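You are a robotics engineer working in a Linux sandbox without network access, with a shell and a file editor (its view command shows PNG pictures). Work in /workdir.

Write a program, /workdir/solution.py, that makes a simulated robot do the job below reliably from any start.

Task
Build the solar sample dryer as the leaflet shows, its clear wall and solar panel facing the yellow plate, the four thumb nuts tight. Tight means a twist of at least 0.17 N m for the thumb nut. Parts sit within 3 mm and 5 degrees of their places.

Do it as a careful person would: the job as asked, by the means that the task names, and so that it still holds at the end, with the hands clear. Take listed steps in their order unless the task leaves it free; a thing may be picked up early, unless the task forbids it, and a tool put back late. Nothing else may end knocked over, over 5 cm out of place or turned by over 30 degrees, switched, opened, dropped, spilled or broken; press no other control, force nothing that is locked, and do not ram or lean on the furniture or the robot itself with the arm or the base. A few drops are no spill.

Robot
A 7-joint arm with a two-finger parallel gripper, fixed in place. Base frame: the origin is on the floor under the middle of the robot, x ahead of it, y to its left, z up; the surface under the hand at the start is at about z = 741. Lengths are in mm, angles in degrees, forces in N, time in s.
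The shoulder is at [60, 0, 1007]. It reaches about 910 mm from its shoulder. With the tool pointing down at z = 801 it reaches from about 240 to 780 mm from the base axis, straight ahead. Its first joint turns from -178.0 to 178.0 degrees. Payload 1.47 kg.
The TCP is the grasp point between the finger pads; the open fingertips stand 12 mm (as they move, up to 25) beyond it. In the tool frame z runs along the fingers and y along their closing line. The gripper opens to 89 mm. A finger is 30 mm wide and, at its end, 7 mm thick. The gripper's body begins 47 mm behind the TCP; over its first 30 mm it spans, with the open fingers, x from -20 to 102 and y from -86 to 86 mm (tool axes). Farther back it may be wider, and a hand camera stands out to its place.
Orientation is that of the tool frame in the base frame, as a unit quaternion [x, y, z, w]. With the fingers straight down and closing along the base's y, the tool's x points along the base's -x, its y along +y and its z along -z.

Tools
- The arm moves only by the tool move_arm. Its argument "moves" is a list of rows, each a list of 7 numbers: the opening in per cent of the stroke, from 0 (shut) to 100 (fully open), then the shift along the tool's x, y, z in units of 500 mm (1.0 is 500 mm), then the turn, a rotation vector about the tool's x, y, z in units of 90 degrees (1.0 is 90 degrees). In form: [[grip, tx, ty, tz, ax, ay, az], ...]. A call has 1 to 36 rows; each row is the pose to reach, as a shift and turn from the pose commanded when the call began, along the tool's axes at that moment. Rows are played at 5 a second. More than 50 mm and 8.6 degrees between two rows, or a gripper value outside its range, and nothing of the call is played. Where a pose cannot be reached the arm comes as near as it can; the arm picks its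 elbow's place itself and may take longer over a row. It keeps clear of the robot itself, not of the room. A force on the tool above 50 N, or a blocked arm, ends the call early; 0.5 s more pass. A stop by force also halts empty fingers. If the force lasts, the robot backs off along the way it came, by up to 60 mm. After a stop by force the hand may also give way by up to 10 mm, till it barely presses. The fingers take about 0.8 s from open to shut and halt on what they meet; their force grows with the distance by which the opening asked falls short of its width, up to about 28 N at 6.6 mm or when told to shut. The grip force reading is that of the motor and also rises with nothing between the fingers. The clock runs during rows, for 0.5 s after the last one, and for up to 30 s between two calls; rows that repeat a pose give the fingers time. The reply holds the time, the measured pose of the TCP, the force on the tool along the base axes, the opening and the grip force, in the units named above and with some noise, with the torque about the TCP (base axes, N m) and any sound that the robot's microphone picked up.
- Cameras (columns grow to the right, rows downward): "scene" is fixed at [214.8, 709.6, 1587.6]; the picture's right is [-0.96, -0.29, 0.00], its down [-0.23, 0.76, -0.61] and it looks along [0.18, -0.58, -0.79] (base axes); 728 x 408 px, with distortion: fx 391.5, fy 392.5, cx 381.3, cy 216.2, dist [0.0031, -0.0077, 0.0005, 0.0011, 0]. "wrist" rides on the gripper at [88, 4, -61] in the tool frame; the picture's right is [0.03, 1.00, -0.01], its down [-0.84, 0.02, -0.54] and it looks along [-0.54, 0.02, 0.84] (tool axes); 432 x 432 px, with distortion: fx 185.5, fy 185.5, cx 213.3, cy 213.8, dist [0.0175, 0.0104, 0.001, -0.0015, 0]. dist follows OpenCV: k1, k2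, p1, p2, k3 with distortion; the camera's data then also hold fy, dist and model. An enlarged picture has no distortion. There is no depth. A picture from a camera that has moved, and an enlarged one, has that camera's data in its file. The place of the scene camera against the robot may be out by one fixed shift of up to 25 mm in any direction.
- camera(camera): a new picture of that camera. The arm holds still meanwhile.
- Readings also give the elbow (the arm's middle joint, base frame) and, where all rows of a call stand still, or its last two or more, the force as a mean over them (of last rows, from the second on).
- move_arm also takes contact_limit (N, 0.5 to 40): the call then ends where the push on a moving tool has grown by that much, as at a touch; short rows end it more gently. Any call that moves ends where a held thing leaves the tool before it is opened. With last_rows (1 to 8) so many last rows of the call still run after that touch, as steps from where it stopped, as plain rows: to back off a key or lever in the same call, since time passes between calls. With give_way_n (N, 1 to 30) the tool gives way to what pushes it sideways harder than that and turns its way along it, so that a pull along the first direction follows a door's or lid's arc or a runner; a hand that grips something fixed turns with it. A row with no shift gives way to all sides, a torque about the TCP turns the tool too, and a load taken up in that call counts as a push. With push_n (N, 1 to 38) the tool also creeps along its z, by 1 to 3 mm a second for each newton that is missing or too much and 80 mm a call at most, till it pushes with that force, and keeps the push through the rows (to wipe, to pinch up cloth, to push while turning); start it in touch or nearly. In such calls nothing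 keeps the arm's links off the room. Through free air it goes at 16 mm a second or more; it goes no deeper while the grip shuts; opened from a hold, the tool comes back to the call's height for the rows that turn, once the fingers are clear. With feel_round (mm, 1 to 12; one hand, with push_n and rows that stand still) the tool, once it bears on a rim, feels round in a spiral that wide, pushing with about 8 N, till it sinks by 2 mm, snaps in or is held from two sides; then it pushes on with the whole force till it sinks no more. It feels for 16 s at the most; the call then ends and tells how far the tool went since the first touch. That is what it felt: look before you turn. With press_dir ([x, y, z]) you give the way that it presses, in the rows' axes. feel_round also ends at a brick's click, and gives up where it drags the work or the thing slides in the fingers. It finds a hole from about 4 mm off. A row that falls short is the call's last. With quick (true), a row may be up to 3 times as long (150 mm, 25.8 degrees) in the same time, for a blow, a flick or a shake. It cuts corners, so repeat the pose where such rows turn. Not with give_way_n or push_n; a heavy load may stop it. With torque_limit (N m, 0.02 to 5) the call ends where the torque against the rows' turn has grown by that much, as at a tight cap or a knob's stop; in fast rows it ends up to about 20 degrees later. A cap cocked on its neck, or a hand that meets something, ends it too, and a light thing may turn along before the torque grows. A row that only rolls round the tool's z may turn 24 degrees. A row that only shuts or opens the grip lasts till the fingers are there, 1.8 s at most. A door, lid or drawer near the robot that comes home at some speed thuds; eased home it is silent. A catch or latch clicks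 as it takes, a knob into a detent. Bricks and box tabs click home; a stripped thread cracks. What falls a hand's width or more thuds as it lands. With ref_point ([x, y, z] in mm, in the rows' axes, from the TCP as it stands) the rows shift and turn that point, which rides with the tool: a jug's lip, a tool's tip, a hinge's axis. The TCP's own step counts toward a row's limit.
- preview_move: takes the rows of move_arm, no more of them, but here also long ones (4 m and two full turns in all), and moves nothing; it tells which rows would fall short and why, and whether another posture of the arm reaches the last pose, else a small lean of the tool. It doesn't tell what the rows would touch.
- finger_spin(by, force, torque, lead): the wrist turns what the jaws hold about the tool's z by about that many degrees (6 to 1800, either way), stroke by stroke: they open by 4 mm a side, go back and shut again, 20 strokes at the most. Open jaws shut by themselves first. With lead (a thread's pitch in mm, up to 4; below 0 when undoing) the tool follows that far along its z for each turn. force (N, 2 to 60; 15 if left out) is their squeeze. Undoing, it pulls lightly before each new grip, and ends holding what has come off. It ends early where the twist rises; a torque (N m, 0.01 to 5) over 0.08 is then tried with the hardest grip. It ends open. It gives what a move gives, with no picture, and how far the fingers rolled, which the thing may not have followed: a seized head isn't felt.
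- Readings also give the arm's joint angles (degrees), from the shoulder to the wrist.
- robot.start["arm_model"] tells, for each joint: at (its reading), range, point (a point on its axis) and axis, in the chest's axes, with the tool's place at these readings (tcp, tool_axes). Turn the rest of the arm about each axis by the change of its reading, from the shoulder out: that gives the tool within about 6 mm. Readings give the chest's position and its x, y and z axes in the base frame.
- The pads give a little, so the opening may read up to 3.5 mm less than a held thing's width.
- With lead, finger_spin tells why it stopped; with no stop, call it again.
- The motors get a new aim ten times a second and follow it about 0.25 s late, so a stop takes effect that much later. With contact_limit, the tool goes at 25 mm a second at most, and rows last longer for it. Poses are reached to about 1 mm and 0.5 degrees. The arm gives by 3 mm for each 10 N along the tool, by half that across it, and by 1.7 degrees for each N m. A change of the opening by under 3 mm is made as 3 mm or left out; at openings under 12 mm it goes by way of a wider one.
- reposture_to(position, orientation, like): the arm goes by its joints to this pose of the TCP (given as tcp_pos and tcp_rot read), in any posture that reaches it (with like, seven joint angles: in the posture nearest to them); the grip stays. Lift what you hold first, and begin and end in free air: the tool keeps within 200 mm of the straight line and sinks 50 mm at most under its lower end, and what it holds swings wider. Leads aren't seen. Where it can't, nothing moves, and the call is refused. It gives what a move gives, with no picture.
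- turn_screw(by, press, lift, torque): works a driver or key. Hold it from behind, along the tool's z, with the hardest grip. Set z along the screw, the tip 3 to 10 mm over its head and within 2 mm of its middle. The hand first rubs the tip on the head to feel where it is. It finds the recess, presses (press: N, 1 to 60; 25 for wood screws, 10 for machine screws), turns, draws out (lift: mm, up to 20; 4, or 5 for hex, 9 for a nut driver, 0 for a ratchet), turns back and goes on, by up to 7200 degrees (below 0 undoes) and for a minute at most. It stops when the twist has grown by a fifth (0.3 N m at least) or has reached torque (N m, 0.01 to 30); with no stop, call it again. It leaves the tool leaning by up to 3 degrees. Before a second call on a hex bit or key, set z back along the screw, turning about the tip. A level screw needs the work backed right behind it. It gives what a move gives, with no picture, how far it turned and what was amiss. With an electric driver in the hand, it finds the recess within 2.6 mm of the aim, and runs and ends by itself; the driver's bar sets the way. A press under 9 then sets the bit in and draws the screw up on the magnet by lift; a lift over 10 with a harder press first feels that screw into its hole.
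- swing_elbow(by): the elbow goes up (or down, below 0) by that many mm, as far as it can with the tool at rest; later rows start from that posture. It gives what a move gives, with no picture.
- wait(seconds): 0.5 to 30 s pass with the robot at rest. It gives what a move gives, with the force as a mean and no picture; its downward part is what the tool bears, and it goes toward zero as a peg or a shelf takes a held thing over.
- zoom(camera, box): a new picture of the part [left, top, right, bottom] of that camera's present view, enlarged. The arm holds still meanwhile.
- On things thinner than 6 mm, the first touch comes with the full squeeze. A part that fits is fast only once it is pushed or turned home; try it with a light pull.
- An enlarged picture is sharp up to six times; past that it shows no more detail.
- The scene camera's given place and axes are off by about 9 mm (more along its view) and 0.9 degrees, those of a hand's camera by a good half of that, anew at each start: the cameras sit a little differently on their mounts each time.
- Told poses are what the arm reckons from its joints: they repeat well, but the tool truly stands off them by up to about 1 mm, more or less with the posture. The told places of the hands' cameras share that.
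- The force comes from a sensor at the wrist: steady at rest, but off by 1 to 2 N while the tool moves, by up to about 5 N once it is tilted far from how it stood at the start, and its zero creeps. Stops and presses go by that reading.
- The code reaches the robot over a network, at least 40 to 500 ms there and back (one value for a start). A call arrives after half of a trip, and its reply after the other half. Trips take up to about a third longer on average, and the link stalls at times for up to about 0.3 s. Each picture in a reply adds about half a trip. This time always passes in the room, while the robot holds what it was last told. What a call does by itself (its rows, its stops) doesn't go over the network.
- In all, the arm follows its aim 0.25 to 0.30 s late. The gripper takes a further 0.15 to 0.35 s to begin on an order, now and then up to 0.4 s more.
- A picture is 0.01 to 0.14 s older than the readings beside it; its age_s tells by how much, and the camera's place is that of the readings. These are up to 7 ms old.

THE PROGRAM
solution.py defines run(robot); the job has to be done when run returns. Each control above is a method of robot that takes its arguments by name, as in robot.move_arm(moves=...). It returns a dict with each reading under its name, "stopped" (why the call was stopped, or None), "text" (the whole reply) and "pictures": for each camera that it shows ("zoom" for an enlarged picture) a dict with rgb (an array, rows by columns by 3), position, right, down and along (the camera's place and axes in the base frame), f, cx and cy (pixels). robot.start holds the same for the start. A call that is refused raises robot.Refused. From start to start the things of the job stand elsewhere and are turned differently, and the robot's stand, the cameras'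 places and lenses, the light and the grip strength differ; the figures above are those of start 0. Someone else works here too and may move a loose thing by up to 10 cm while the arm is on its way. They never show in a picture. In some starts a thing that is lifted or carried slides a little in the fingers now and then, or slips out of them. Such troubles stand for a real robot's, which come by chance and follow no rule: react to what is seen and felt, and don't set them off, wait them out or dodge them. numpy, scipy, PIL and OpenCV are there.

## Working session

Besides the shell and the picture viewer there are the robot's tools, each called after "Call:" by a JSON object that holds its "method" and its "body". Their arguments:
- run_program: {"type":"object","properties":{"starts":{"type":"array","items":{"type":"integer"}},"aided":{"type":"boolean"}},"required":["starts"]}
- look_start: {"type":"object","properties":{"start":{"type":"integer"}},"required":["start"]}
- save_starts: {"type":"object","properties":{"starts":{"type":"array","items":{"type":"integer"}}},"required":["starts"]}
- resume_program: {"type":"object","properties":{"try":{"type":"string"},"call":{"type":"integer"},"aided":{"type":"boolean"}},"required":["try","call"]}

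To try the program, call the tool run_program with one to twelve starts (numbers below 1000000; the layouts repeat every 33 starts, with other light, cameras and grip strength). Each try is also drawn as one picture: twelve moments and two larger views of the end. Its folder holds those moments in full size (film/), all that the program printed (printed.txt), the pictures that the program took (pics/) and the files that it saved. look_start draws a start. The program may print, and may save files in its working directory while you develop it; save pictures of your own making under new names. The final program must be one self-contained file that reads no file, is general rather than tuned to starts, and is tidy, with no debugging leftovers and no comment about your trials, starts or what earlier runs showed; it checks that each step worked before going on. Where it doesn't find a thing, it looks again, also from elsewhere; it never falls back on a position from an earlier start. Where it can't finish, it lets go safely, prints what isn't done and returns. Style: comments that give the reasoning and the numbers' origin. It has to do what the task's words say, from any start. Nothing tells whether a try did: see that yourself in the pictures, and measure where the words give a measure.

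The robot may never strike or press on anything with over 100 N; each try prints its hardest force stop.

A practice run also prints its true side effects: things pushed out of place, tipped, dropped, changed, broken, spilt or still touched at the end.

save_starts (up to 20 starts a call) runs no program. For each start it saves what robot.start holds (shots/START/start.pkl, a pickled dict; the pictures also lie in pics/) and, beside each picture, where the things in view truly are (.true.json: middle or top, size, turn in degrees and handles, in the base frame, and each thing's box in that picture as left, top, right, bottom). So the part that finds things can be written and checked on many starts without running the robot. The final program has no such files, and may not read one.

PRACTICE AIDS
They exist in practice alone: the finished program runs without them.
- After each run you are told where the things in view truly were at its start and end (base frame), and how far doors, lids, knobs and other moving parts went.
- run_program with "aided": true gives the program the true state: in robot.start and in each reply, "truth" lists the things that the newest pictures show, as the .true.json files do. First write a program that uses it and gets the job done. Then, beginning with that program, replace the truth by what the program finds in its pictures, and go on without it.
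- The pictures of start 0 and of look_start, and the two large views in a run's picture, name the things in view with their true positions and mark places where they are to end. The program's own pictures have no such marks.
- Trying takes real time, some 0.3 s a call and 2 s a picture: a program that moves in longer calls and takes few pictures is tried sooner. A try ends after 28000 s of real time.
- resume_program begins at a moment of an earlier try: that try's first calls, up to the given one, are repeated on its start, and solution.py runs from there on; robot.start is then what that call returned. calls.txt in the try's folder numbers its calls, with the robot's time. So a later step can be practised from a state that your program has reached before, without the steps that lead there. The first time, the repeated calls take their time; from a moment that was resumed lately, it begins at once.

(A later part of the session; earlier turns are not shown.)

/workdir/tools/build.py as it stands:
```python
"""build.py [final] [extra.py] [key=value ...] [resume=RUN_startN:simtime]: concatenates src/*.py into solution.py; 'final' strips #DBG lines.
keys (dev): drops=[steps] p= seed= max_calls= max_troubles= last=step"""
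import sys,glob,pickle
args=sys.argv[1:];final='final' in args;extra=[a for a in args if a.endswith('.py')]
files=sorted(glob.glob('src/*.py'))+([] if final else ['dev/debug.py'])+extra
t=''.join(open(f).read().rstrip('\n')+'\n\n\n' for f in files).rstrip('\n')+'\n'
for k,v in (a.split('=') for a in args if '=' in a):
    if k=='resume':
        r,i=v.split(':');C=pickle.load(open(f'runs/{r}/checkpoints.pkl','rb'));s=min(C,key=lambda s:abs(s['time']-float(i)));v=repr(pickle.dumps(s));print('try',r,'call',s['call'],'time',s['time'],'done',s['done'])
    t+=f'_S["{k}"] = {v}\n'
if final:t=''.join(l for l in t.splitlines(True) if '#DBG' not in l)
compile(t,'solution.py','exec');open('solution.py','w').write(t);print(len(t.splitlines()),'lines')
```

```bash
cd /workdir && cat src/i_look.py dev/debug.py
```

```text
# ---------------------------------------------------------------------------------------------
# Getting about and looking round
# ---------------------------------------------------------------------------------------------

class Scout:
    def __init__(self, robot):
        self.robot = robot
        self.arm = Arm(robot)
        self.cameras = Cameras(robot, self.arm)
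        self.world = World()
        self.finder = Finder(self.world)
        self.eyes = ["wrist"]  # the cameras that are calibrated
        self.held, self.hold, self.held_width = None, None, 0.0  # hold: the part's pose on the tool
        self.retries = 0  # each one moves the viewpoints, so that a second look shows something new
        _S["job"] = self; note_truth(robot.start)  #DBG

    def move(self, poses, **options):
        """Plays poses like Arm.play, and raises Trouble if the held part has gone."""
        arrived = self.arm.play(poses, **options)
        if self.held and ("left the tool" in (self.arm.reply["stopped"] or "")
                          or self.arm.width < 0.4 * self.held_width):
            part = self.part_with()
            self.world.things.remove(part)
            raise Trouble(f"the {part.name} slipped out", part.middle)
        return arrived

    def part_with(self):
        part, self.held = self.held, None
        part.pose = self.arm.pose @ self.hold
        self.finder.let_go = Thing(part.name, part.shape, inv(self.world.dryer.pose) @ part.pose)
        return part

    def rooms(self, poses):
        """The room round the hand, and what it holds, at each of these poses."""
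        boxes = self.cameras.hand(max(self.arm.width, self.arm.opening))
        body = Body(boxes + (placed(self.hold, self.held.shape.boxes) if self.held else []))
        return (self.world.room(body, pose, self.world.besides(self.held)) for pose in poses)

    def travel(self, goal):
        """Rises as far as needed, sweeps round the robot and comes down on the goal."""
        start = self.arm.aim
        for height in min(start[2, 3], goal[2, 3]) + np.arange(0, 400, 25):
            up, down = ([end] + [eased(end, h) for h in np.arange(height, end[2, 3], -35)[::-1]]
                        for end in (start, goal))
            way = round_robot(up[-1], down[-1])
            if all(room > 20 for room in self.rooms(up[-1:] + way)):
                break
        sabotage(self, up[1:] + way + down[::-1] + [goal])  #DBG
        if not self.move(up[1:] + way + down[::-1] + [goal]):
            raise Trouble("the arm did not get where it was sent", self.arm.pose[:3, 3])
        self.arm.true_up()

    def hover(self, pose, least):
        """Travels to the lowest free place that lies at least so far over a pose."""
        poses = [eased(raised(withdrawn(pose, 25), -25), pose[2, 3] + h) for h in range(least, 300, 12)]
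        self.travel(next((p for p, room in zip(poses, self.rooms(poses)) if room > 12), poses[-1]))

    def place_camera(self, point, yaw, lean):
        """The tool pose that puts the hand's camera at that point."""
        pose = pointing_down([0, 0, 0], yaw, lean)
        return shift(*point - apply(pose, self.cameras.mount[:3, 3])) @ pose

    def vantage(self, eye, target):
        """An easy tool pose with the camera at `eye`, in which the hand hides little round the target."""
        ring, hand = target + 90 * CORNERS * [1, 1, 0.3], self.cameras.hand(STROKE)

        def cost(pose):
            seen = apply(inv(pose @ self.cameras.mount), ring)
            lost = (np.abs(seen[:, :2]).max(1) > seen[:, 2]) | hidden(ring, eye, placed(pose, hand))
            return (lost.mean() + strain(pose)**4 + angle_between(seen.mean(0), UP) / 200
                    + np.abs(posture(pose)[0][[4, 6]]) @ [1 / 150, 1 / 400])

        return min((self.place_camera(eye, bearing_of(eye)[0] + roll, lean)
                    for roll in ticks(90, 30) for lean in range(0, 50, 8)), key=cost)

    def raise_elbow(self, aloft=False):
        """The arm picks its elbow's place itself. Once that has wandered, reach can't be foretold."""
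        if abs(self.arm.joints[2]) > 25 or abs(self.arm.joints[4]) > 125:
            log("reposture", self.arm.joints)  #DBG
            bearing = to_polar(self.arm.aim)[0]
            high = self.place_camera(at_bearing(bearing, 500, self.world.bench + 420), bearing, 23)
            if self.world.things and not aloft:
                with suppress(Trouble):  # with its elbow astray, the arm may fall a little short
                    self.travel(high)
            self.arm.reposture(high)

    def sweep(self, bearings, distance, height, lean, margin):
        """Pictures of the bench from an arc round the robot."""
        views = []
        for bearing in np.add(bearings, wrap(9 * self.retries, 24)):
            self.raise_elbow(aloft=bool(views))
            self.travel(self.place_camera(at_bearing(bearing, distance, self.world.bench + height), bearing, lean))
            views.append(self.cameras.view("wrist", at_bearing(bearing, distance, self.world.bench), margin))
            views[-1].doubt = 0.5  # the arm's own error changes along the arc
        return views

    def survey(self, fallen=False):
        """Takes stock of all that lies within reach."""
        self.arm.opening = STROKE
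        views = (self.sweep(np.linspace(105, -75, 10), 430, 410, 12, 240)
                 + self.sweep(np.linspace(-75, 105, 15), 680, 450, 30, 255))
        keep("survey", self, views)  #DBG
        self.finder.take_stock(views, fallen)

    def look_round(self, point):
        """Takes stock within 190 mm of a place, from its four sides and from above."""
        self.arm.opening = STROKE
        target, (bearing, distance), views = np.r_[point[:2], self.world.bench + 40], bearing_of(point), []
        places = [(-85, -70, 0), (-85, 70, 0), (0, 0, 0), (85, 70, 0), (85, -70, 0)]
        for aside, out, _ in apply(turn(z=wrap(19 * self.retries, 50)), places):
            eye = at_bearing(bearing + np.degrees(aside / max(distance, 300)), np.clip(distance, 310, 650) + out,
                             self.world.bench + 365)
            self.raise_elbow()
            self.hover(raised(self.vantage(eye, target), -30), 30)
            views.append(self.cameras.view("wrist", target, 175))
            views[-1].doubt = 0.3
        views += [self.cameras.view(camera, target, 150) for camera in self.eyes[1:]]
        keep("round", self, views)  #DBG
        self.finder.take_stock(views, fallen=True)
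        show("round", views[2::3], self.world.things)  #DBG

    def search(self, names):
        """Looks in ever more places until nothing of those names is missing."""
        sides = [lambda x=x, y=y: self.world.named("base") and self.look_round(apply(self.world.dryer.pose, [x, y, 0]))
                 for x, y in ((170, 0), (0, 150), (-170, 0), (0, -150))]  # the dryer hides what lies beside it
        looks = [lambda: self.survey(fallen=True), *sides]
        while missing := [name for name in names if name in self.world.missing()]:
            if not looks:
                raise Hopeless(f"the {missing[0]} was not found")
            self.retries += 1
            looks.pop(0)()

    def calibrate_hand_camera(self):
        """Finds the base, and from several sides of it the camera's true seat on the hand, the
        kit's scale and the bench's height."""
        world = self.world
        views = self.sweep(range(90, -61, -30), 500, 440, 23, 330)
        spotted = [(*self.finder.spot_base(view), view) for view in views]
        base, _, view = max(spotted, key=lambda entry: entry[1])
        if base is None:
            raise Trouble("the base was not found")
        ray = base.pose[:3, 3] - view.eye
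        rough = shift(*view.eye + ray * (ROUGH_BENCH - view.eye[2]) / ray[2]) @ turn(z=heading(base.pose[:3, 0]))
        views, sightings = [], []
        for side, lean, out, height in ((0, 25, 0, 360), (-80, 20, 0, 350), (-130, 0, 90, 320), (0, 0, 70, 320),
                                        (0, 20, -90, 350), (80, 20, 0, 350), (130, 0, 90, 320), (30, 25, 0, 450)):
            yaw = bearing_of(rough[:3, 3])[0] + side
            self.travel(self.place_camera(rough[:3, 3] + apply(turn(z=yaw), [out, 0, height]), yaw, lean))
            views.append(self.cameras.view("wrist", apply(rough, base.shape.skin), 25))
            views[-1].doubt = 0.3
            sightings.append(self.finder.spot_base(views[-1])[0])
        pairs = [(view, seen.pose) for view, seen in zip(views, sightings) if seen and max(gap(rough, seen.pose)) < 60]
        if len(pairs) < 4:
            raise Trouble("the base was not seen from enough sides")

        def place(x, view):
            """x: the camera's error (six numbers), the base's shift and turn, and its growth."""
            return (view.pose @ inv(from_twist(x[:6])) @ inv(view.pose)
                    @ rough @ shift(*x[6:9]) @ turn(z=x[9]) @ np.diag([1 + x[10]] * 3 + [1]))

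        def misses(x):
            corners = CORNERS * [85, 65, 20] + 40 * UP
            return np.r_[np.ravel([view.project(apply(place(x, view), corners)) - view.project(apply(pose, corners))
                                   for view, pose in pairs]), x / spread]

        spread = np.array([6, 6, 9, 0.6, 0.6, 0.6, 15, 15, 10, 5, 0.04])
        first = least_squares(misses, np.zeros(11), loss="soft_l1", x_scale=spread).x
        x, share, _ = fit_edges(base.shape, views, lambda x, view: place(first + x, view), spread, [], (2.5, 1.5, 1, 0.6, 0.4))
        x += first
        log("cal", x, share, len(pairs), [round(s[1]) for s in spotted])  #DBG
        if share < 0.3:
            raise Trouble("the pictures of the base do not agree")
        pose = rough @ shift(*x[6:9]) @ turn(z=x[9])
        self.cameras.correction["wrist"] = from_twist(x[:6])
        world.set_sizes(world.scale * (1 + x[10]), pose[2, 3])
        world.things, world.rear = [Thing("base", world.shapes["base"], pose)], pose[:3, 1]

    def calibrate_scene_camera(self):
        """Corrects the scene camera's pose until it sees things where the hand's camera does."""
        world, cameras = self.world, self.cameras
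        base, marks = world.dryer, world.named("rack", "roof", "screen", "holder", "post")
        everything = base.shape
        for thing in marks:
            everything = everything.joined(thing.shape, inv(base.pose) @ thing.pose)
        others = [b for thing in world.besides(base) if thing not in marks for b in thing.boxes]

        def correct(shape, views, start, spread, hiding):
            frame = shift(*start[:3, 3] - views[0].eye) @ views[0].pose
            for view in views:
                view.doubt = 0.01 if view is views[0] else 0.7
            x, share, _ = fit_edges(shape, views, lambda x, _: frame @ from_twist(x) @ inv(frame) @ start, spread,
                                 hiding, (4, 3, 2, 1.5, 1, 0.6))
            seen = frame @ from_twist(x) @ inv(frame) @ start
            cameras.correction["scene"] = (cameras.correction["scene"] @ inv(views[0].pose)
                                           @ base.pose @ inv(seen) @ views[0].pose)
            log("scene", x, share)  #DBG
            return share > 0.25

        bearing = bearing_of(base.middle)[0]
        away = np.sign(wrap(bearing - bearing_of(cameras.lenses["scene"]["position"])[0]))
        for aside in (60, -60, 100):  # places for the arm, to be out of the picture
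            cameras.correction["scene"] = np.eye(4)
            self.travel(from_polar([np.clip(bearing + away * aside, -90, 115), 440, world.bench + 340, 0, 0, 0]))
            view = cameras.view("scene", base.skin, 55)
            poses = variations(base.pose, view.pose, ticks(60, 2), ticks(60, 2), ticks(25, 25), [0], [0], [0])
            start = best_of(base.shape, [view], poses, base.pose, world.round_about(base), 2)
            if correct(base.shape, [view], start, (5, 5, 15, 1, 1, 1), world.round_about(base)):
                views = [cameras.view("scene", thing.skin, 20) for thing in [base] + world.named("rack", "roof", "screen")]
                if correct(everything, views, base.pose, (1, 1, 5, 0.4, 0.4, 0.2), others):
                    self.eyes.append("scene")
                    return

    def align_scene_camera(self, wrist, scene=None):
        """Keeps the scene camera in step with the hand's one, whose sight a held part may block.
        Half of each difference is taken, which averages over the arm's postures."""
        world, dryer = self.world, self.world.dryer
        if scene and world.agreement(dryer, [wrist]).sureness > Finder.FOUND:
            scene.doubt = 0.01
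            x, share, _ = fit_edges(dryer.shape, [scene], lambda x, _: shift(*x) @ dryer.pose, (1, 1, 1),
                                 world.round_about(dryer), (2.5, 1.5, 1, 0.6))
            log("align", x, share)  #DBG
            if share > 0.3:
                self.cameras.correction["scene"] @= inv(scene.pose) @ shift(*-x / 2) @ scene.pose
np.set_printoptions(precision=2, suppress=True, linewidth=200)
import pickle, time as _time
_S = {'n': 0, 'job': None, 'truth': []}
def log(*a):
    j = _S['job']
    print('%6.1f' % (j.arm.reply['time'] if j else 0), *[round(float(x), 2) if isinstance(x, (float, np.floating)) else x for x in a])
def note_truth(r):
    for t in r.get('truth', []):
        _S['truth'] = [u for u in _S['truth'] if u['name'] != t['name'] or np.linalg.norm(np.subtract(u['centre'], t['centre'])) > 15] + [t]
def show(tag, views, items):
    for v in views:
        im = cv2.resize(v.rgb[..., ::-1], None, fx=2, fy=2, interpolation=cv2.INTER_CUBIC)
        im = (255 * (im / 255) ** .75).astype(np.uint8)
        for k, t in enumerate(items):
            oth = [b for u in items if u is not t for b in u.boxes]
            for p in v.edges(t.shape, t.pose, oth)[1]:
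                cv2.circle(im, tuple(np.rint(((p + .5) * 2 - .5) * 16).astype(int)), 14, [(0, 0, 255), (0, 255, 0), (255, 0, 255)][k % 3], -1, cv2.LINE_AA, 4)
        _S['n'] += 1
        cv2.imwrite('d%03d_%s.jpg' % (_S['n'], tag.replace(' ', '_')), im)
class Recorder:
    """Counts the calls."""
    def __init__(s, robot):
        s.robot, s.start, s.Refused = robot, robot.start, robot.Refused
        if 'resume' in _S:
            s.start = {**s.start, 'pictures': {k: {**v, 'rgb': np.zeros(v['shape'])} for k, v in pickle.loads(_S['resume'])['lenses'].items()}}
            if 'tcp_pos' not in s.start: s.start = {**robot.wait(seconds=.5), 'pictures': s.start['pictures']}
    def __getattr__(s, name):
        def call(**kw):
            _S['calls'] = _S.get('calls', 0) + 1
            return getattr(s.robot, name)(**kw)
        return call
def state_of(j):
    w = j.world; g = j.finder.let_go
    return dict(scale=w.scale, bench=w.bench, things=[(t.name, t.pose) for t in w.things], corr=copy.deepcopy(j.cameras.correction), mount=j.cameras.mount,
                done=sum(KIT.values()) - sum(w.wanted.values()), eyes=list(j.eyes), aim=j.arm.aim, opening=j.arm.opening, call=_S.get('calls', 0), truth=_S['truth'],
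                suspect=j.suspect, let_go=g and (g.name, g.pose), time=j.arm.reply['time'], ground=j.planner and j.planner.ground,
                lenses={k: {**{q: v[q] for q in ('position', 'right', 'down', 'along', 'f', 'cx', 'cy')}, 'shape': v['rgb'].shape} for k, v in j.cameras.lenses.items()})
def world_from(s, w=None):
    w = w or World(); w.set_sizes(s['scale'], s['bench']); w.things = [Thing(n, w.shapes[n], p) for n, p in s['things']]
    w.rear = w.dryer.pose[:3, 1] if w.named('base') else None
    for n, p, _ in STEPS[:s['done']]:
        w.things.append(Thing(n, w.shapes[n], p)); w.join(w.things[-1], scaled(raised(p, -THREAD * (n == 'nut')), w.scale))
    return w
def keep(tag, j, views):
    _S['k'] = _S.get('k', 0) + 1; log('keep', _S['k'], tag)
    pickle.dump((state_of(j), [(v.rgb, v.pose, v.f, v.centre, v.robot, v.doubt) for v in views]), open('k%02d_%s.pkl' % (_S['k'], tag), 'wb'))
def checkpoint(j):
    _S.setdefault('cp', []).append(state_of(j)); pickle.dump(_S['cp'], open('checkpoints.pkl', 'wb'))
    if _S.get('calls', 0) - _S.get('calls0', 0) > _S.get('max_calls', 1200) or _S.get('troubles', 0) > _S.get('max_troubles', 8) or len(STEPS) - len(j.to_do) >= _S.get('last', 99):
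        raise Hopeless('DEV CAP')
def troubled(t):
    log('TROUBLE', t); _S['troubles'] = _S.get('troubles', 0) + ('slipped' not in str(t))
def sabotage(j, path):
    """Lets go of the part on purpose, somewhere on the way, once in each of the listed steps."""
    k = len(STEPS) - len(j.to_do)
    if j.held and _S.get('moves') and k == int(j.world.scale * 1e6) % 18:
        _S['moves'] = 0; a = j.world.scale * 1e5; j.world.dryer.pose = shift(60 * np.cos(a), 60 * np.sin(a)) @ j.world.dryer.pose; log('SABOTAGE base belief moved')
    if j.held and k in _S.get('drops', []):
        _S['drops'].remove(k); rng = np.random.default_rng(int(j.world.scale * 1e6) + k + _S.get('seed', 0))
        if rng.random() > _S.get('p', 1): return
        path = [j.arm.aim] + path; path = [p for a, b in zip(path, path[1:]) if gap(a, b)[0] > 1 for p in straight(a, b, 5)]
        n = rng.integers(len(path)); j.move(path[:n][::-6][::-1]); log('SABOTAGE', j.held.name, n, len(path))
        j.arm.set_opening(min(STROKE, j.held_width + 10)); j.arm.rest(); j.move = j.move
        part = j.part_with(); j.world.things.remove(part)
        raise Trouble(f"the {part.name} slipped out", part.middle)
def resume(j):
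    if 'resume' in _S:
        s = pickle.loads(_S['resume']); w = world_from(s, j.world); c = j.cameras
        c.correction, c.mount, c.mounts = s['corr'], s['mount'], [s['mount']] * 40
        j.eyes, j.suspect, j.to_do, j.arm.aim, j.arm.opening = s['eyes'], s['suspect'], j.to_do[s['done']:], s['aim'], s['opening']
        if s['let_go']: j.finder.let_go = Thing(s['let_go'][0], w.shapes[s['let_go'][0]], s['let_go'][1])
        j.planner = Planner(w, c); j.planner.ground = s['ground']; j.build = j.follow_leaflet; _S['calls'] = _S['calls0'] = s['call']
```

```bash
cd /workdir && cat src/j_job.py
```

```text
# The leaflet's steps: the part, its seat on the base, and the heights over the seat of the rims
# that it has to pass. A nut first comes to rest where the thread begins.
THREAD = 5.8
STEPS = [*[("post", shift(x, y, POCKET_FLOOR), [ROD_TOP - POCKET_FLOOR, DECK - POCKET_FLOOR]) for x, y in RODS],
         ("black wall", shift(0, 65, DECK), [EAVES - DECK]),
         *[("louvred wall", shift(x, 0, DECK) @ turn(z=90), [EAVES - DECK]) for x in (-85, 85)],
         *[("screen", shift(z=z), [EAVES - z]) for z in (DECK, DECK + SCREEN_HEIGHT)],
         ("clear wall", shift(0, -65, DECK), [EAVES - DECK]),
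         ("roof", shift(z=EAVES), [ROD_TOP - EAVES]),
         *[("nut", shift(x, y, ROOF_TOP + THREAD), [ROD_TOP - ROOF_TOP - THREAD]) for x, y in RODS],
         ("fan", shift(z=ROOF_TOP), [14]),
         ("mast", shift(0, MAST_Y, ROOF_TOP), [20]),
         ("panel", shift(0, MAST_Y, ROOF_TOP + MAST_LENGTH - PANEL_BORE), [PANEL_BORE])]
# The rods have play in the roof, and the mast in its socket, so their tips are measured on their
# own: the shape, and its height over the seat of the part that goes onto it.
PINS = {"nut": ("rod", ROD_TOP - ROOF_TOP - THREAD), "panel": ("mast", PANEL_BORE - MAST_LENGTH)}
TIGHT = 0.28  # N m: the 0.17 asked for, with a margin for the sensor's drift


class Job(Scout):
    def __init__(self, robot):
        super().__init__(robot)
        self.planner = None
        self.carry, self.origin = None, None  # of the held part
        self.suspect = None  # a place where things may no longer be as they were seen
        self.way_out = []  # from under an overhang, for when a pick goes wrong
        self.to_do = list(STEPS)

    # ----- taking hold -----

    def look_closely(self, thing, tool):
        """Measures a thing from two places on the way down to its grasp."""
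        views = []
        for aside, height in ((45, 110), (0, 25)):
            self.hover(sidestep(thing.pose @ tool, aside), height)
            views.append(self.cameras.view("wrist", thing.skin, 18))
            before = thing.pose
            self.world.refit(thing, views, 10, 8)
            matches = [self.world.agreement(thing, [view]).match for view in views]
            log("look", thing.name, to_twist(inv(before) @ thing.pose).round(1), np.array(matches))  #DBG
            if matches[-1] < max(Finder.FOUND, 0.5 * matches[0]):
                show("gone " + thing.name, views, [thing])  #DBG
                self.finder.doubt(thing, before)
                raise Trouble(f"the {thing.name} is not where it was seen", thing.middle)
        show("pick " + thing.name, views[-1:], [thing])  #DBG
        if self.world.correct_to_twin(thing, views):
            raise Trouble(f"the {thing.name} lies the other way round")

    def reach_round(self, *way):
        """Brings the open fingers down round a part. Near the end they may touch the floor."""
        for poses in (way, way[len(way) // 2:]):  # a jerk of the arm can feel like a touch
            untouched = self.move(list(poses), contact_limit=6)
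            if gap(way[-1], self.arm.pose)[0] < (4 if untouched else 2.5):
                return
            log("met", to_twist(inv(way[-1]) @ self.arm.pose), self.arm.force, self.arm.reply["stopped"])  #DBG
        raise Trouble("the fingers met something", way[-1][:3, 3])

    def edge_in(self, thing, grip, play):
        """The way round a part that is nearly as wide as the fingers open: one finger goes down
        beside it first and pushes it into line, and then the other one swings down."""
        ways = []
        for side in (-1, 1):
            tip = [0, side * STROKE / 2, fingertip(STROKE)]
            ways.append([grip @ shift(0, side * (y - play / 2), z) @ about(tip, turn(x=side * tilt))
                         for y, z, tilt in ((3, -15, 7), (3, -1, 7), (-1.5, -1, 7), (-2.5, -1, 0), (-2.5, 0, 0))])
        return min(ways, key=lambda way: strain(way[1])**4 + min(
            9, self.planner.crowding(way[1], STROKE, self.world.besides(thing))))

    def pick(self, thing, carry):
        arm, play = self.arm, carry.openings[0] - carry.width
        arm.opening = carry.openings[0]
        self.look_closely(thing, carry.tool @ shift(z=-carry.setback))
        grip = thing.pose @ carry.tool
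        above = withdrawn(grip @ shift(z=-carry.setback), 25)
        self.way_out = [above] if carry.setback else []
        self.reach_round(*[above, grip] if play > 5 else self.edge_in(thing, grip, play))
        arm.set_opening(0)
        arm.rest()
        log("width", arm.width, carry.width, arm.force)  #DBG
        if not max(carry.width - 4.5, 0.5) < arm.width < carry.width + 1.5:  # the pads give by up to 3.5 mm
            arm.set_opening(carry.openings[0])
            raise Trouble(f"the fingers did not shut squarely on the {thing.name}", thing.middle)
        # The pads centre and align the part; along them it stays where it was.
        x, _, z = (inv(arm.pose) @ grip)[:3, 3]
        self.held, self.hold, self.held_width = thing, shift(x, 0, z) @ inv(carry.tool), arm.width
        self.carry, self.origin = carry, Place(None, thing.pose, [20])
        if 0.02 < abs(grip[2, 1]) < 0.15:  # leaning in its slot, a part would jam as it is drawn out
            foot = thing.skin[thing.skin[:, 2] < thing.skin[:, 2].min() + 16].mean(0)
            self.move([about(foot, turn_onto(grip[:3, 1], grip[:3, 1] * [1, 1, 0])) @ arm.aim])
        self.draw_out(raised(arm.aim @ shift(z=-carry.setback), 25))
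        self.way_out = []

    def draw_out(self, clear):
        """Lifts the held part gently to that tool pose. If it sticks even when wiggled, it is let go."""
        for size in (0.8, 1.5, 2.5, None):
            if self.move([clear], contact_limit=9):
                return
            log("caught", self.arm.force, self.arm.torque)  #DBG
            if size:
                self.move([shift(x, y, 1) @ self.arm.aim for x, y in circling(size)])
        part = self.held
        self.release()
        raise Trouble(f"the {part.name} is caught", part.middle)

    def release(self):
        self.part_with()
        self.arm.set_opening(self.carry.openings[1])
        self.arm.rest()
        self.arm.line(withdrawn(self.arm.aim, 25), 9)

    # ----- putting down -----

    def views_of(self, part, host):
        """Pictures of a part and its host's neighbourhood, on which the host is fitted anew."""
        points = part.skin
        if host:
            near = np.linalg.norm(host.skin[:, :2] - part.middle[:2], axis=1) < part.shape.radius + 40
            points = np.r_[points, host.skin[near]]
        views = [self.cameras.view(camera, points, 10) for camera in self.eyes]
        if part is self.held:
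            part.pose = self.arm.pose @ self.hold
        if host:
            before = host.pose  #DBG
            seen = self.world.refit(host, views, 4, 2)
            log("host", to_twist(inv(before) @ host.pose)[[0, 1, 2, 5]].round(1), np.array(seen[:2]))  #DBG
            if seen.match < Finder.EXPECTED:
                show("host gone", views, [part, host])  #DBG
                raise Trouble(f"the {host.name} is not where it was", host.middle)
        return views

    def sight(self, place):
        """Measures how the part lies in the fingers, where it may have slid, and where its host is."""
        part, world, arm = self.held, self.world, self.arm
        part.pose = arm.pose @ self.hold
        views = self.views_of(part, world.named(place.host)[0] if place.host else None)
        self.move([arm.aim])  # a fresh reading of the grip
        pads = part.pose @ inv(self.hold) @ shift(z=fingertip(arm.width) - 10)
        others, slides = world.round_about(part), ticks(18, 1.5)
        poses = variations(part.pose, pads, slides, [0], slides, [0], ticks(14, np.degrees(1.6 / part.shape.radius)), [0])
        slid = best_of(part.shape, views, poses, part.pose, others, 1.5)
        match, pose = likelier(part.shape, views, part.pose, slid, pads, (1, 0.3, 1, 0.3, 1.5, 0.3), others)
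        log("hold", to_twist(inv(pads) @ pose @ inv(part.pose) @ pads).round(1), _S["fits"][0][0], _S["fits"][1][0], to_twist(inv(pads) @ _S["fits"][1][1] @ inv(part.pose) @ pads).round(1)[[0, 2, 4]])  #DBG
        self.hold, part.pose = self.hold @ inv(part.pose) @ pose, pose
        show("over " + part.name, views, [part] + world.named(place.host))  #DBG
        if match < Finder.EXPECTED:
            raise Trouble(f"the {part.name} lies askew in the fingers", part.middle)
        return views

    def pin_offset(self, seat, views):
        """How far the tip that the held part goes onto stands off its due place, in the base's axes."""
        if seat.host != "base" or self.held.name not in PINS:
            return np.zeros(2)
        (name, height), base = PINS[self.held.name], self.world.dryer
        pin, foot = self.world.shapes[name], shift(*seat.pose[:3, 3] + height * self.world.scale * UP)
        x, share, _ = fit_edges(pin, views, lambda x, _: base.pose @ foot @ from_twist(x),
                             (0.7, 0.7, 0.1, 1.5, 1.5, 1.5), self.held.boxes, (2, 1.2, 0.8, 0.5))
        tip = pin.skin[:, 2].max() * UP
        log("pin", x, share); show("pin", views, [Thing(name, pin, base.pose @ foot @ from_twist(x))])  #DBG
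        return apply(from_twist(x), tip)[:2] * (share > 0.2)

    def over(self, place, height):
        """The tool pose that holds the part so high over a place."""
        return raised(self.planner.where(place), height) @ inv(self.hold)

    def height_over(self, place):
        return (self.arm.pose @ self.hold - self.planner.where(place))[2] @ np.r_[self.held.shape.middle, 1]

    def descend(self, place):
        """Lowers the part until it touches. A stop takes 0.25 s, in which a fast hand would push
        the part through the fingers, so near the rims it goes by rows of 1.2 mm."""
        height, poses = self.height_over(place), []
        while height > -3:
            height -= max(1.2, min([30] + [height - rim - 3 for rim in [*place.rims, 0] if height > rim - 3]))
            poses.append(self.over(place, height))
        self.move(poses, contact_limit=3.5)
        log("down", to_twist(inv(self.planner.where(place)) @ self.arm.pose @ self.hold).round(1), self.arm.force)  #DBG

    def rub(self, place, size):
        """Presses lightly and circles. A post's foot is moved by tilting it, as its rod guides its top."""
        pressed = self.over(place, self.height_over(place) - 1.2)
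        tilting = self.held.name == "post" and self.height_over(place) < 20
        self.move([(about(pressed[:3, 3], turn(0.8 * x, 0.8 * y)) if tilting else shift(x, y)) @ pressed
                   for x, y in circling(size)])

    def put(self, place):
        """Sets the held part down at a place and lets go."""
        # Let go on the tip of its pin, or beside it, a part would fall off.
        delicate = self.held.name in PINS and place.host
        for count, retry in enumerate(((0, 0), (0, 0), (1.2, 0), (-1.2, 0), (0, 1.2), (0, -1.2))):
            self.travel(self.over(place, place.rims[0] + 25))
            aimed = place._replace(pose=shift(*self.pin_offset(place, self.sight(place)) + retry) @ place.pose)
            self.move(straight(self.arm.aim, self.over(aimed, place.rims[0] + 12), 8))
            for size in (0.9, 1.2, 1.6, None):
                self.descend(aimed)
                height = self.height_over(place)
                if (size == 1.2 and 2.5 < height < 14) or (delicate and height < 2.5):
                    self.sight(place)  # it may have slid in the fingers
                if delicate and self.height_over(place) < -2.8:
                    break  # nothing bears it
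                # A nut stands only 3 mm higher on the rod's tip; a rub settles a doubtful case.
                if self.height_over(place) < (1.2 if delicate and size == 0.9 else 2.3 if place.host else 8):
                    self.move([raised(self.arm.aim, 0.5)])
                    return self.release()
                if size:
                    self.rub(aimed, size)
            # Deep in its guides it can be left to sink: it may have slid unseen, or the hand may touch.
            if (count or place.rims[-1] > 40) and self.height_over(place) < min(place.rims[0] - 8, 10):
                return self.release()
            self.draw_out(self.over(aimed, max(place.rims[0], self.height_over(place)) + 5))
        raise Trouble(f"the {self.held.name} does not go in", self.held.middle)

    def put_back(self):
        """Empties the hand: where the part came from, or else on whatever lies below it."""
        try:
            if self.held:
                self.put(self.origin)
        except Trouble:
            if self.held:
                self.arm.line(raised(self.arm.aim, self.world.bench - self.arm.aim[2, 3]), contact_limit=4)
                self.release()

    def sits(self, part, seat):
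        pose = self.planner.where(seat)
        if part.name == "nut":  # anywhere along the thread
            pose = raised(pose, np.clip(part.pose[2, 3] - pose[2, 3], -THREAD, 1))
        distance, angle = part.off(pose)
        log("sits", part.name, to_twist(inv(pose) @ part.pose).round(1), distance, angle)  #DBG
        return distance < 2.7 and angle < (10 if part.name == "nut" else 4)

    def look_at_placed(self, part, seat):
        # Seen edge-on, a wall doesn't show its height.
        self.hover(sidestep(self.arm.aim, 70 * part.name.endswith("wall")), 20)
        views = self.views_of(part, self.world.dryer)
        self.world.refit(part, views)
        match, part.pose = likelier(part.shape, views, self.planner.where(seat), part.pose, shift(*part.middle),
                                    (0.7, 0.7, 0.5, 1, 1, 1.5), self.world.round_about(part))
        self.align_scene_camera(*views)
        log("placed", _S["fits"][0][0], _S["fits"][1][0], np.array(part.off(_S["fits"][1][1]))); show("sits " + part.name, views, [part, self.world.dryer])  #DBG
        if match < Finder.EXPECTED:
            raise Trouble(f"the {part.name} does not show where it was let go", part.middle)

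    # ----- the nuts -----

    def grip_nut(self, pose):
        """Brings the open fingers round a nut on its rod, as upright as the arm can reach.
        Returns how far the tool leans."""
        world, bearing = self.world, bearing_of(pose[:3, 3])[0]
        options = [(lean, Grasp(turn(z=bearing), 24.4 * world.scale, 3.5, lean))
                   for lean in sorted(range(-20, 31, 5), key=abs)]
        lean, grasp = next((option for option in options if effort(shift(*pose[:3, 3]) @ option[1].tool, 10) < 0.8),
                           options[-1])
        self.arm.opening = grasp.width + 15
        self.hover(shift(*pose[:3, 3]) @ grasp.tool, 20)
        self.reach_round(shift(*pose[:3, 3]) @ grasp.tool)
        return lean

    def run_down_leaning(self, axis):
        """finger_spin turns about the tool's axis. A leaning tool has to swing about the rod's."""
        arm, middle, opening = self.arm, self.arm.aim, self.arm.opening
        angles = [a for a in range(60, -61, -10) if strain(about(axis, turn(z=a)) @ middle) < 1]
        for _ in range(3000 // max(angles[0] - angles[-1], 30)):
            stroke = [about(axis, shift(z=(a - angles[0]) / 360) @ turn(z=a)) @ middle for a in angles]  # pitch 1 mm
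            arm.play(stroke[::-1])
            arm.set_opening(0)
            free = arm.play(stroke, quick=True, torque_limit=0.12)
            arm.set_opening(opening)
            if not free:
                break
            middle = raised(middle, (angles[-1] - angles[0]) / 360)
        arm.play([middle])

    def tighten(self, pose):
        """Turns the nut at that pose until the wrist feels the twist that is asked for."""
        arm = self.arm
        if abs(self.grip_nut(pose)) > 0:
            self.run_down_leaning(pose[:3, 3])
        for _ in range(5):  # a call ends after about three of the six turns
            reply = arm.note(self.robot.finger_spin(by=1800, force=15, torque=TIGHT, lead=1))
            log("spin", reply["stopped"], reply.get("fingers rolled"), arm.torque, [l for l in reply["text"].splitlines() if "sound" in l or "heard" in l])  #DBG
            if reply["stopped"]:
                break
        arm.aim = arm.pose
        arm.set_opening(arm.opening)
        arm.line(withdrawn(arm.aim, 20), 9)
        if "rose to the torque" not in (reply["stopped"] or ""):
            raise Trouble("a nut did not come tight", pose[:3, 3])

    def screw_down(self, nut, seat):
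        """Tightens a nut that rests on its rod, and returns its final seat."""
        self.tighten(raised(self.planner.where(seat), nut.pose[2, 3] - self.planner.where(seat)[2, 3]))
        seat = seat._replace(pose=raised(seat.pose, -THREAD * self.world.scale))
        nut.pose = self.planner.where(seat)
        self.look_at_placed(nut, seat)
        log("nut down", np.array(nut.off(self.planner.where(seat))))  #DBG
        if nut.off(self.planner.where(seat))[0] > 2.7:
            raise Trouble("a nut is tight but not down on the roof", nut.middle)
        return seat

    # ----- the whole job -----

    def fit_part(self, name, seat):
        """Does the next thing that a part needs, and tells whether it is now built in."""
        world, goal = self.world, self.planner.where(seat)
        parts = sorted(world.named(name), key=lambda part: (  # a fallen one may lie in the others' way
            abs(part.pose[2, 2]) > 0.98 and part.skin[:, 2].min() < world.bench + 8,
            np.linalg.norm(part.middle - goal[:3, 3])))
        part = parts[0]
        if part.off(goal)[0] > 10 or not self.sits(part, seat):
            part, move = next(((p, m) for p in parts if (m := self.planner.next_move(p, seat))), (part, None))
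            if move is None:
                self.finder.doubt(part, part.pose)
                raise Trouble(f"the {name} can't be got at", part.middle)
            self.planner.tried.append(move.path[0] if isinstance(move, Shove) else part.pose @ move.tool)
            if isinstance(move, Shove):
                self.shove(move)
                return False
            self.pick(part, move)
            self.put(move.place)
            if move.place.host != "base":
                return False
            self.look_at_placed(part, seat)
            if not self.sits(part, seat):
                raise Trouble(f"the {name} does not sit right", part.middle)
        world.join(part, (self.screw_down(part, seat) if name == "nut" else seat).pose)
        return True

    def make_room(self):
        """Sets aside a part that lies too near the base, and tells whether no more do."""
        order = [name for name, _, _ in STEPS]
        for part in self.world.named("screen", "nut", "fan", "mast", "panel"):
            earlier = self.world.named(*order[:order.index(part.name)])
            if len(self.planner.tried) < 6 and (move := self.planner.move_aside(part, earlier)):
                self.planner.tried.append(part.pose @ move.tool)
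                self.pick(part, move)
                self.put(move.place)
                return False
        return True

    def shove(self, shove):
        part, back = shove.thing, shift(z=-shove.setback)
        path = inv(part.pose) @ shove.path  # it rides with the part, so that a close look corrects it
        self.arm.opening = STROKE
        self.look_closely(part, path[0] @ back)
        self.arm.set_opening(0)
        self.hover(part.pose @ path[0] @ back, 20)
        self.way_out = [self.arm.aim] if shove.setback else []
        self.reach_round(part.pose @ path[0])
        self.move(list(part.pose @ path), contact_limit=10)
        log("shoved", part.name, self.arm.force, self.arm.reply["stopped"])  #DBG
        clear = shift(*shove.poses[-1][:3, :3] @ (6 * shove.back)) @ self.arm.aim
        self.move([clear, clear @ back], contact_limit=10)
        self.way_out = []
        self.world.things.remove(part)
        self.move(straight(self.arm.aim, eased(self.arm.aim, self.arm.aim[2, 3] + 100), 20))
        self.suspect = apply(shove.poses[-1], part.shape.middle)

    def persist(self, action, *needed):
        """Repeats an action until it is done, taking stock after each trouble."""
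        last = "it took too many moves"
        for _ in range(20):
            checkpoint(self)  #DBG
            try:
                if self.suspect is not None and self.planner:
                    point, self.suspect = self.suspect, None
                    self.look_round(point)
                self.search(needed)
                self.raise_elbow()
                if action() is not False:
                    return
            except (Trouble, self.robot.Refused) as trouble:
                troubled(trouble)  #DBG
                last, self.suspect = str(trouble), getattr(trouble, "where", None)
                self.retries += 1
                self.put_back()
                while self.way_out:
                    self.arm.line(self.way_out.pop(), 9)
                self.arm.line(eased(self.arm.aim, self.world.bench + 200), 20)
        raise Hopeless(last)

    def build(self):
        world = self.world
        self.persist(self.calibrate_hand_camera)
        self.persist(self.survey)
        self.planner = Planner(world, self.cameras)
        self.persist(self.calibrate_scene_camera, "base")
        self.persist(self.make_room, "base")
        self.follow_leaflet()

    def follow_leaflet(self):
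        world = self.world
        while self.to_do:
            name, pose, rims = self.to_do[0]
            log("STEP", name)  #DBG
            seat = Place("base", scaled(pose, world.scale), [rim * world.scale for rim in rims])
            self.persist(lambda: self.fit_part(name, seat), name, "base")
            if name == "nut" and not world.wanted["nut"]:
                for x, y in RODS:  # tightening one nut may have eased another
                    self.persist(lambda: self.tighten(world.dryer.pose @ scaled(shift(x, y, ROOF_TOP), world.scale)), "base")
            self.to_do.pop(0)
            self.planner.tried.clear()
        self.hover(self.arm.aim, 80)


def run(robot):
    robot = Recorder(robot)  #DBG
    job = Job(robot)
    resume(job)  #DBG
    try:
        job.build()
        print("The dryer is built and its four nuts are tight.")
    except (Hopeless, Trouble, robot.Refused) as reason:
        left = ", ".join(name for name, _, _ in job.to_do) or "clearing the hand"
        print(f"Stopped, as {reason}. Not done: {left}.")
    print(" " * 3000)  #DBG
```

```bash
cd /workdir && cp -r src /tmp/src_ctx8 && mkdir -p bak && cp -r src bak/src_ctx8 && python tools/build.py final && awk 'length>110 {print FILENAME":"FNR": "length}' solution.py | wc -l; for f in src/*.py; do grep -v '#DBG' $f | awk -v f=$f 'length>110 {print f": "$0}'; done; python -m pyflakes solution.py 2>&1 | head; python -m pycodestyle --version
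```

```text
2310 lines
48
src/d_view.py:         return packed(cv2.GaussianBlur(red - blue, (0, 0), blur) - cv2.GaussianBlur(red - blue, (0, 0), 3 * blur))
src/d_view.py:         cv2.polylines(view.free, np.rint(np.stack([pixels - runs, pixels + runs], 1)).astype(np.int32), False, 0, 2)
src/d_view.py:             match, length = view.match(apply(seen, edges[..., :3]), edges[..., 3:] @ seen[:3, :3].T, view.fine_code)
src/e_arm.py:     return shift(*distance * np.sign(dot(pose[:3, 1], easy - pose[:3, 3])) * unit(pose[:3, 1] * [1, 1, 0])) @ pose
src/e_arm.py:         low = np.clip([lens["cx"], lens["cy"]] + lens["f"] * ((local[:, :2] - margin) / depth).min(0), 0, size)
src/e_arm.py:         high = np.clip([lens["cx"], lens["cy"]] + lens["f"] * ((local[:, :2] + margin) / depth).max(0), 0, size)
src/f_world.py:             shifts, turns = ticks(reach, step), ticks(swing, np.degrees(step / np.hypot(*thing.shape.size[:2] / 2)))
src/g_find.py:         self.edges = shape.edges[np.random.default_rng(0).permutation(len(shape.edges))[:160]].astype(np.float32)
src/g_find.py:             near = np.flatnonzero((np.abs(view.project(middles) - view.size / 2) < view.size / 2 + spare).all(1))
src/g_find.py:             ends = view.eye + rays * ((floor + np.array([a[2], b[2]]) - view.eye[2]) / rays[..., 2])[..., None]
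src/g_find.py:         lines.append(ends[np.minimum(high, 1) - np.maximum(low, 0) > 0.6 * (np.maximum(high, 1) - np.minimum(low, 0))])
src/g_find.py:         match, length = view.match(apply(inv(view.pose), points), unit(runs) @ view.pose[:3, :3], view.coarse_code)
src/g_find.py:             stand, places = "holder", [shift(0, PEG_Y, PEG_TOP - PANEL_BORE) @ turn(z=a) for a in range(0, 360, 90)]
src/g_find.py:                 poses.append(sought.best(some[np.hypot(*(some[:, :2, 3] - middle[:2]).T) < radius], [view], 60, 100))
src/g_find.py:         for rival in (name, "black wall" if name == "louvred wall" else "louvred wall")[:1 + name.endswith("wall")]:
src/g_find.py:             doubts = sum(other.name == thing.name and max(other.off(thing.pose)) < 6 for other in self.doubted)
src/g_find.py:         for pose, yaw in itertools.product(sought.distinct(sought.best(poses, [view], 160, 200), 4), (0, 180)):
src/g_find.py:                                               self.world.round_about(wall)) for view in views]) for wall in walls]
src/h_plan.py:             if all(self.world.room(self.hand(opening), p, [self.world.dryer]) > (3 if back else 1) for p in way):
src/h_plan.py:         overhung = any(self.world.room(self.hand(opening), withdrawn(pose, d), [part]) < -0.5 for d in (12, 24, 36))
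src/h_plan.py:         merit = np.minimum(spare - thing.shape.radius, 70) - 0.04 * np.linalg.norm(spots - thing.middle, axis=1)
src/h_plan.py:         return [Place(None, pose, [0]) for pose in poses if self.world.room(shape, raised(pose, 8), others) > 7]
src/h_plan.py:         grown = Thing("base", Shape(self.world.scale, 20, [box(212, 172, (0, ROOF_TOP))]), self.world.dryer.pose)
src/h_plan.py:         while length > 0 and (free := distances(fingers + length * back, thing.shape.boxes).min() - clearance) > 0.1:
src/h_plan.py:             efforts = np.max([effort(shift(*apply(pose, point + 25 * back)) @ turns @ shift(z=-fingertip(0)), 40)
src/h_plan.py:                             and np.isfinite(setback := max(self.setback(path[0], 0), self.setback(path[-1], 0)))):
src/h_plan.py:                 # A finger is wide enough to push with 11 mm of it to spare, which keeps the hand off the dryer.
src/i_look.py:             self.travel(self.place_camera(at_bearing(bearing, distance, self.world.bench + height), bearing, lean))
src/i_look.py:             eye = at_bearing(bearing + np.degrees(aside / max(distance, 300)), np.clip(distance, 310, 650) + out,
src/i_look.py:         sides = [lambda x=x, y=y: self.world.named("base") and self.look_round(apply(self.world.dryer.pose, [x, y, 0]))
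src/i_look.py:                  for x, y in ((170, 0), (0, 150), (-170, 0), (0, -150))]  # the dryer hides what lies beside it
src/i_look.py:         rough = shift(*view.eye + ray * (ROUGH_BENCH - view.eye[2]) / ray[2]) @ turn(z=heading(base.pose[:3, 0]))
src/i_look.py:         for side, lean, out, height in ((0, 25, 0, 360), (-80, 20, 0, 350), (-130, 0, 90, 320), (0, 0, 70, 320),
src/i_look.py:                                         (0, 20, -90, 350), (80, 20, 0, 350), (130, 0, 90, 320), (30, 25, 0, 450)):
src/i_look.py:         pairs = [(view, seen.pose) for view, seen in zip(views, sightings) if seen and max(gap(rough, seen.pose)) < 60]
src/i_look.py:             return np.r_[np.ravel([view.project(apply(place(x, view), corners)) - view.project(apply(pose, corners))
src/i_look.py:         x, share, _ = fit_edges(base.shape, views, lambda x, view: place(first + x, view), spread, [], (2.5, 1.5, 1, 0.6, 0.4))
src/i_look.py:             x, share, _ = fit_edges(shape, views, lambda x, _: frame @ from_twist(x) @ inv(frame) @ start, spread,
src/i_look.py:             self.travel(from_polar([np.clip(bearing + away * aside, -90, 115), 440, world.bench + 340, 0, 0, 0]))
src/i_look.py:                 views = [cameras.view("scene", thing.skin, 20) for thing in [base] + world.named("rack", "roof", "screen")]
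src/j_job.py: STEPS = [*[("post", shift(x, y, POCKET_FLOOR), [ROD_TOP - POCKET_FLOOR, DECK - POCKET_FLOOR]) for x, y in RODS],
src/j_job.py:                          for y, z, tilt in ((3, -15, 7), (3, -1, 7), (-1.5, -1, 7), (-2.5, -1, 0), (-2.5, 0, 0))])
src/j_job.py:         poses = variations(part.pose, pads, slides, [0], slides, [0], ticks(14, np.degrees(1.6 / part.shape.radius)), [0])
src/j_job.py:             aimed = place._replace(pose=shift(*self.pin_offset(place, self.sight(place)) + retry) @ place.pose)
src/j_job.py:         match, part.pose = likelier(part.shape, views, self.planner.where(seat), part.pose, shift(*part.middle),
src/j_job.py:         lean, grasp = next((option for option in options if effort(shift(*pose[:3, 3]) @ option[1].tool, 10) < 0.8),
src/j_job.py:             stroke = [about(axis, shift(z=(a - angles[0]) / 360) @ turn(z=a)) @ middle for a in angles]  # pitch 1 mm
src/j_job.py:                     self.persist(lambda: self.tighten(world.dryer.pose @ scaled(shift(x, y, ROOF_TOP), world.scale)), "base")
python3.13: No module named pyflakes
python3.13: No module named pycodestyle
```

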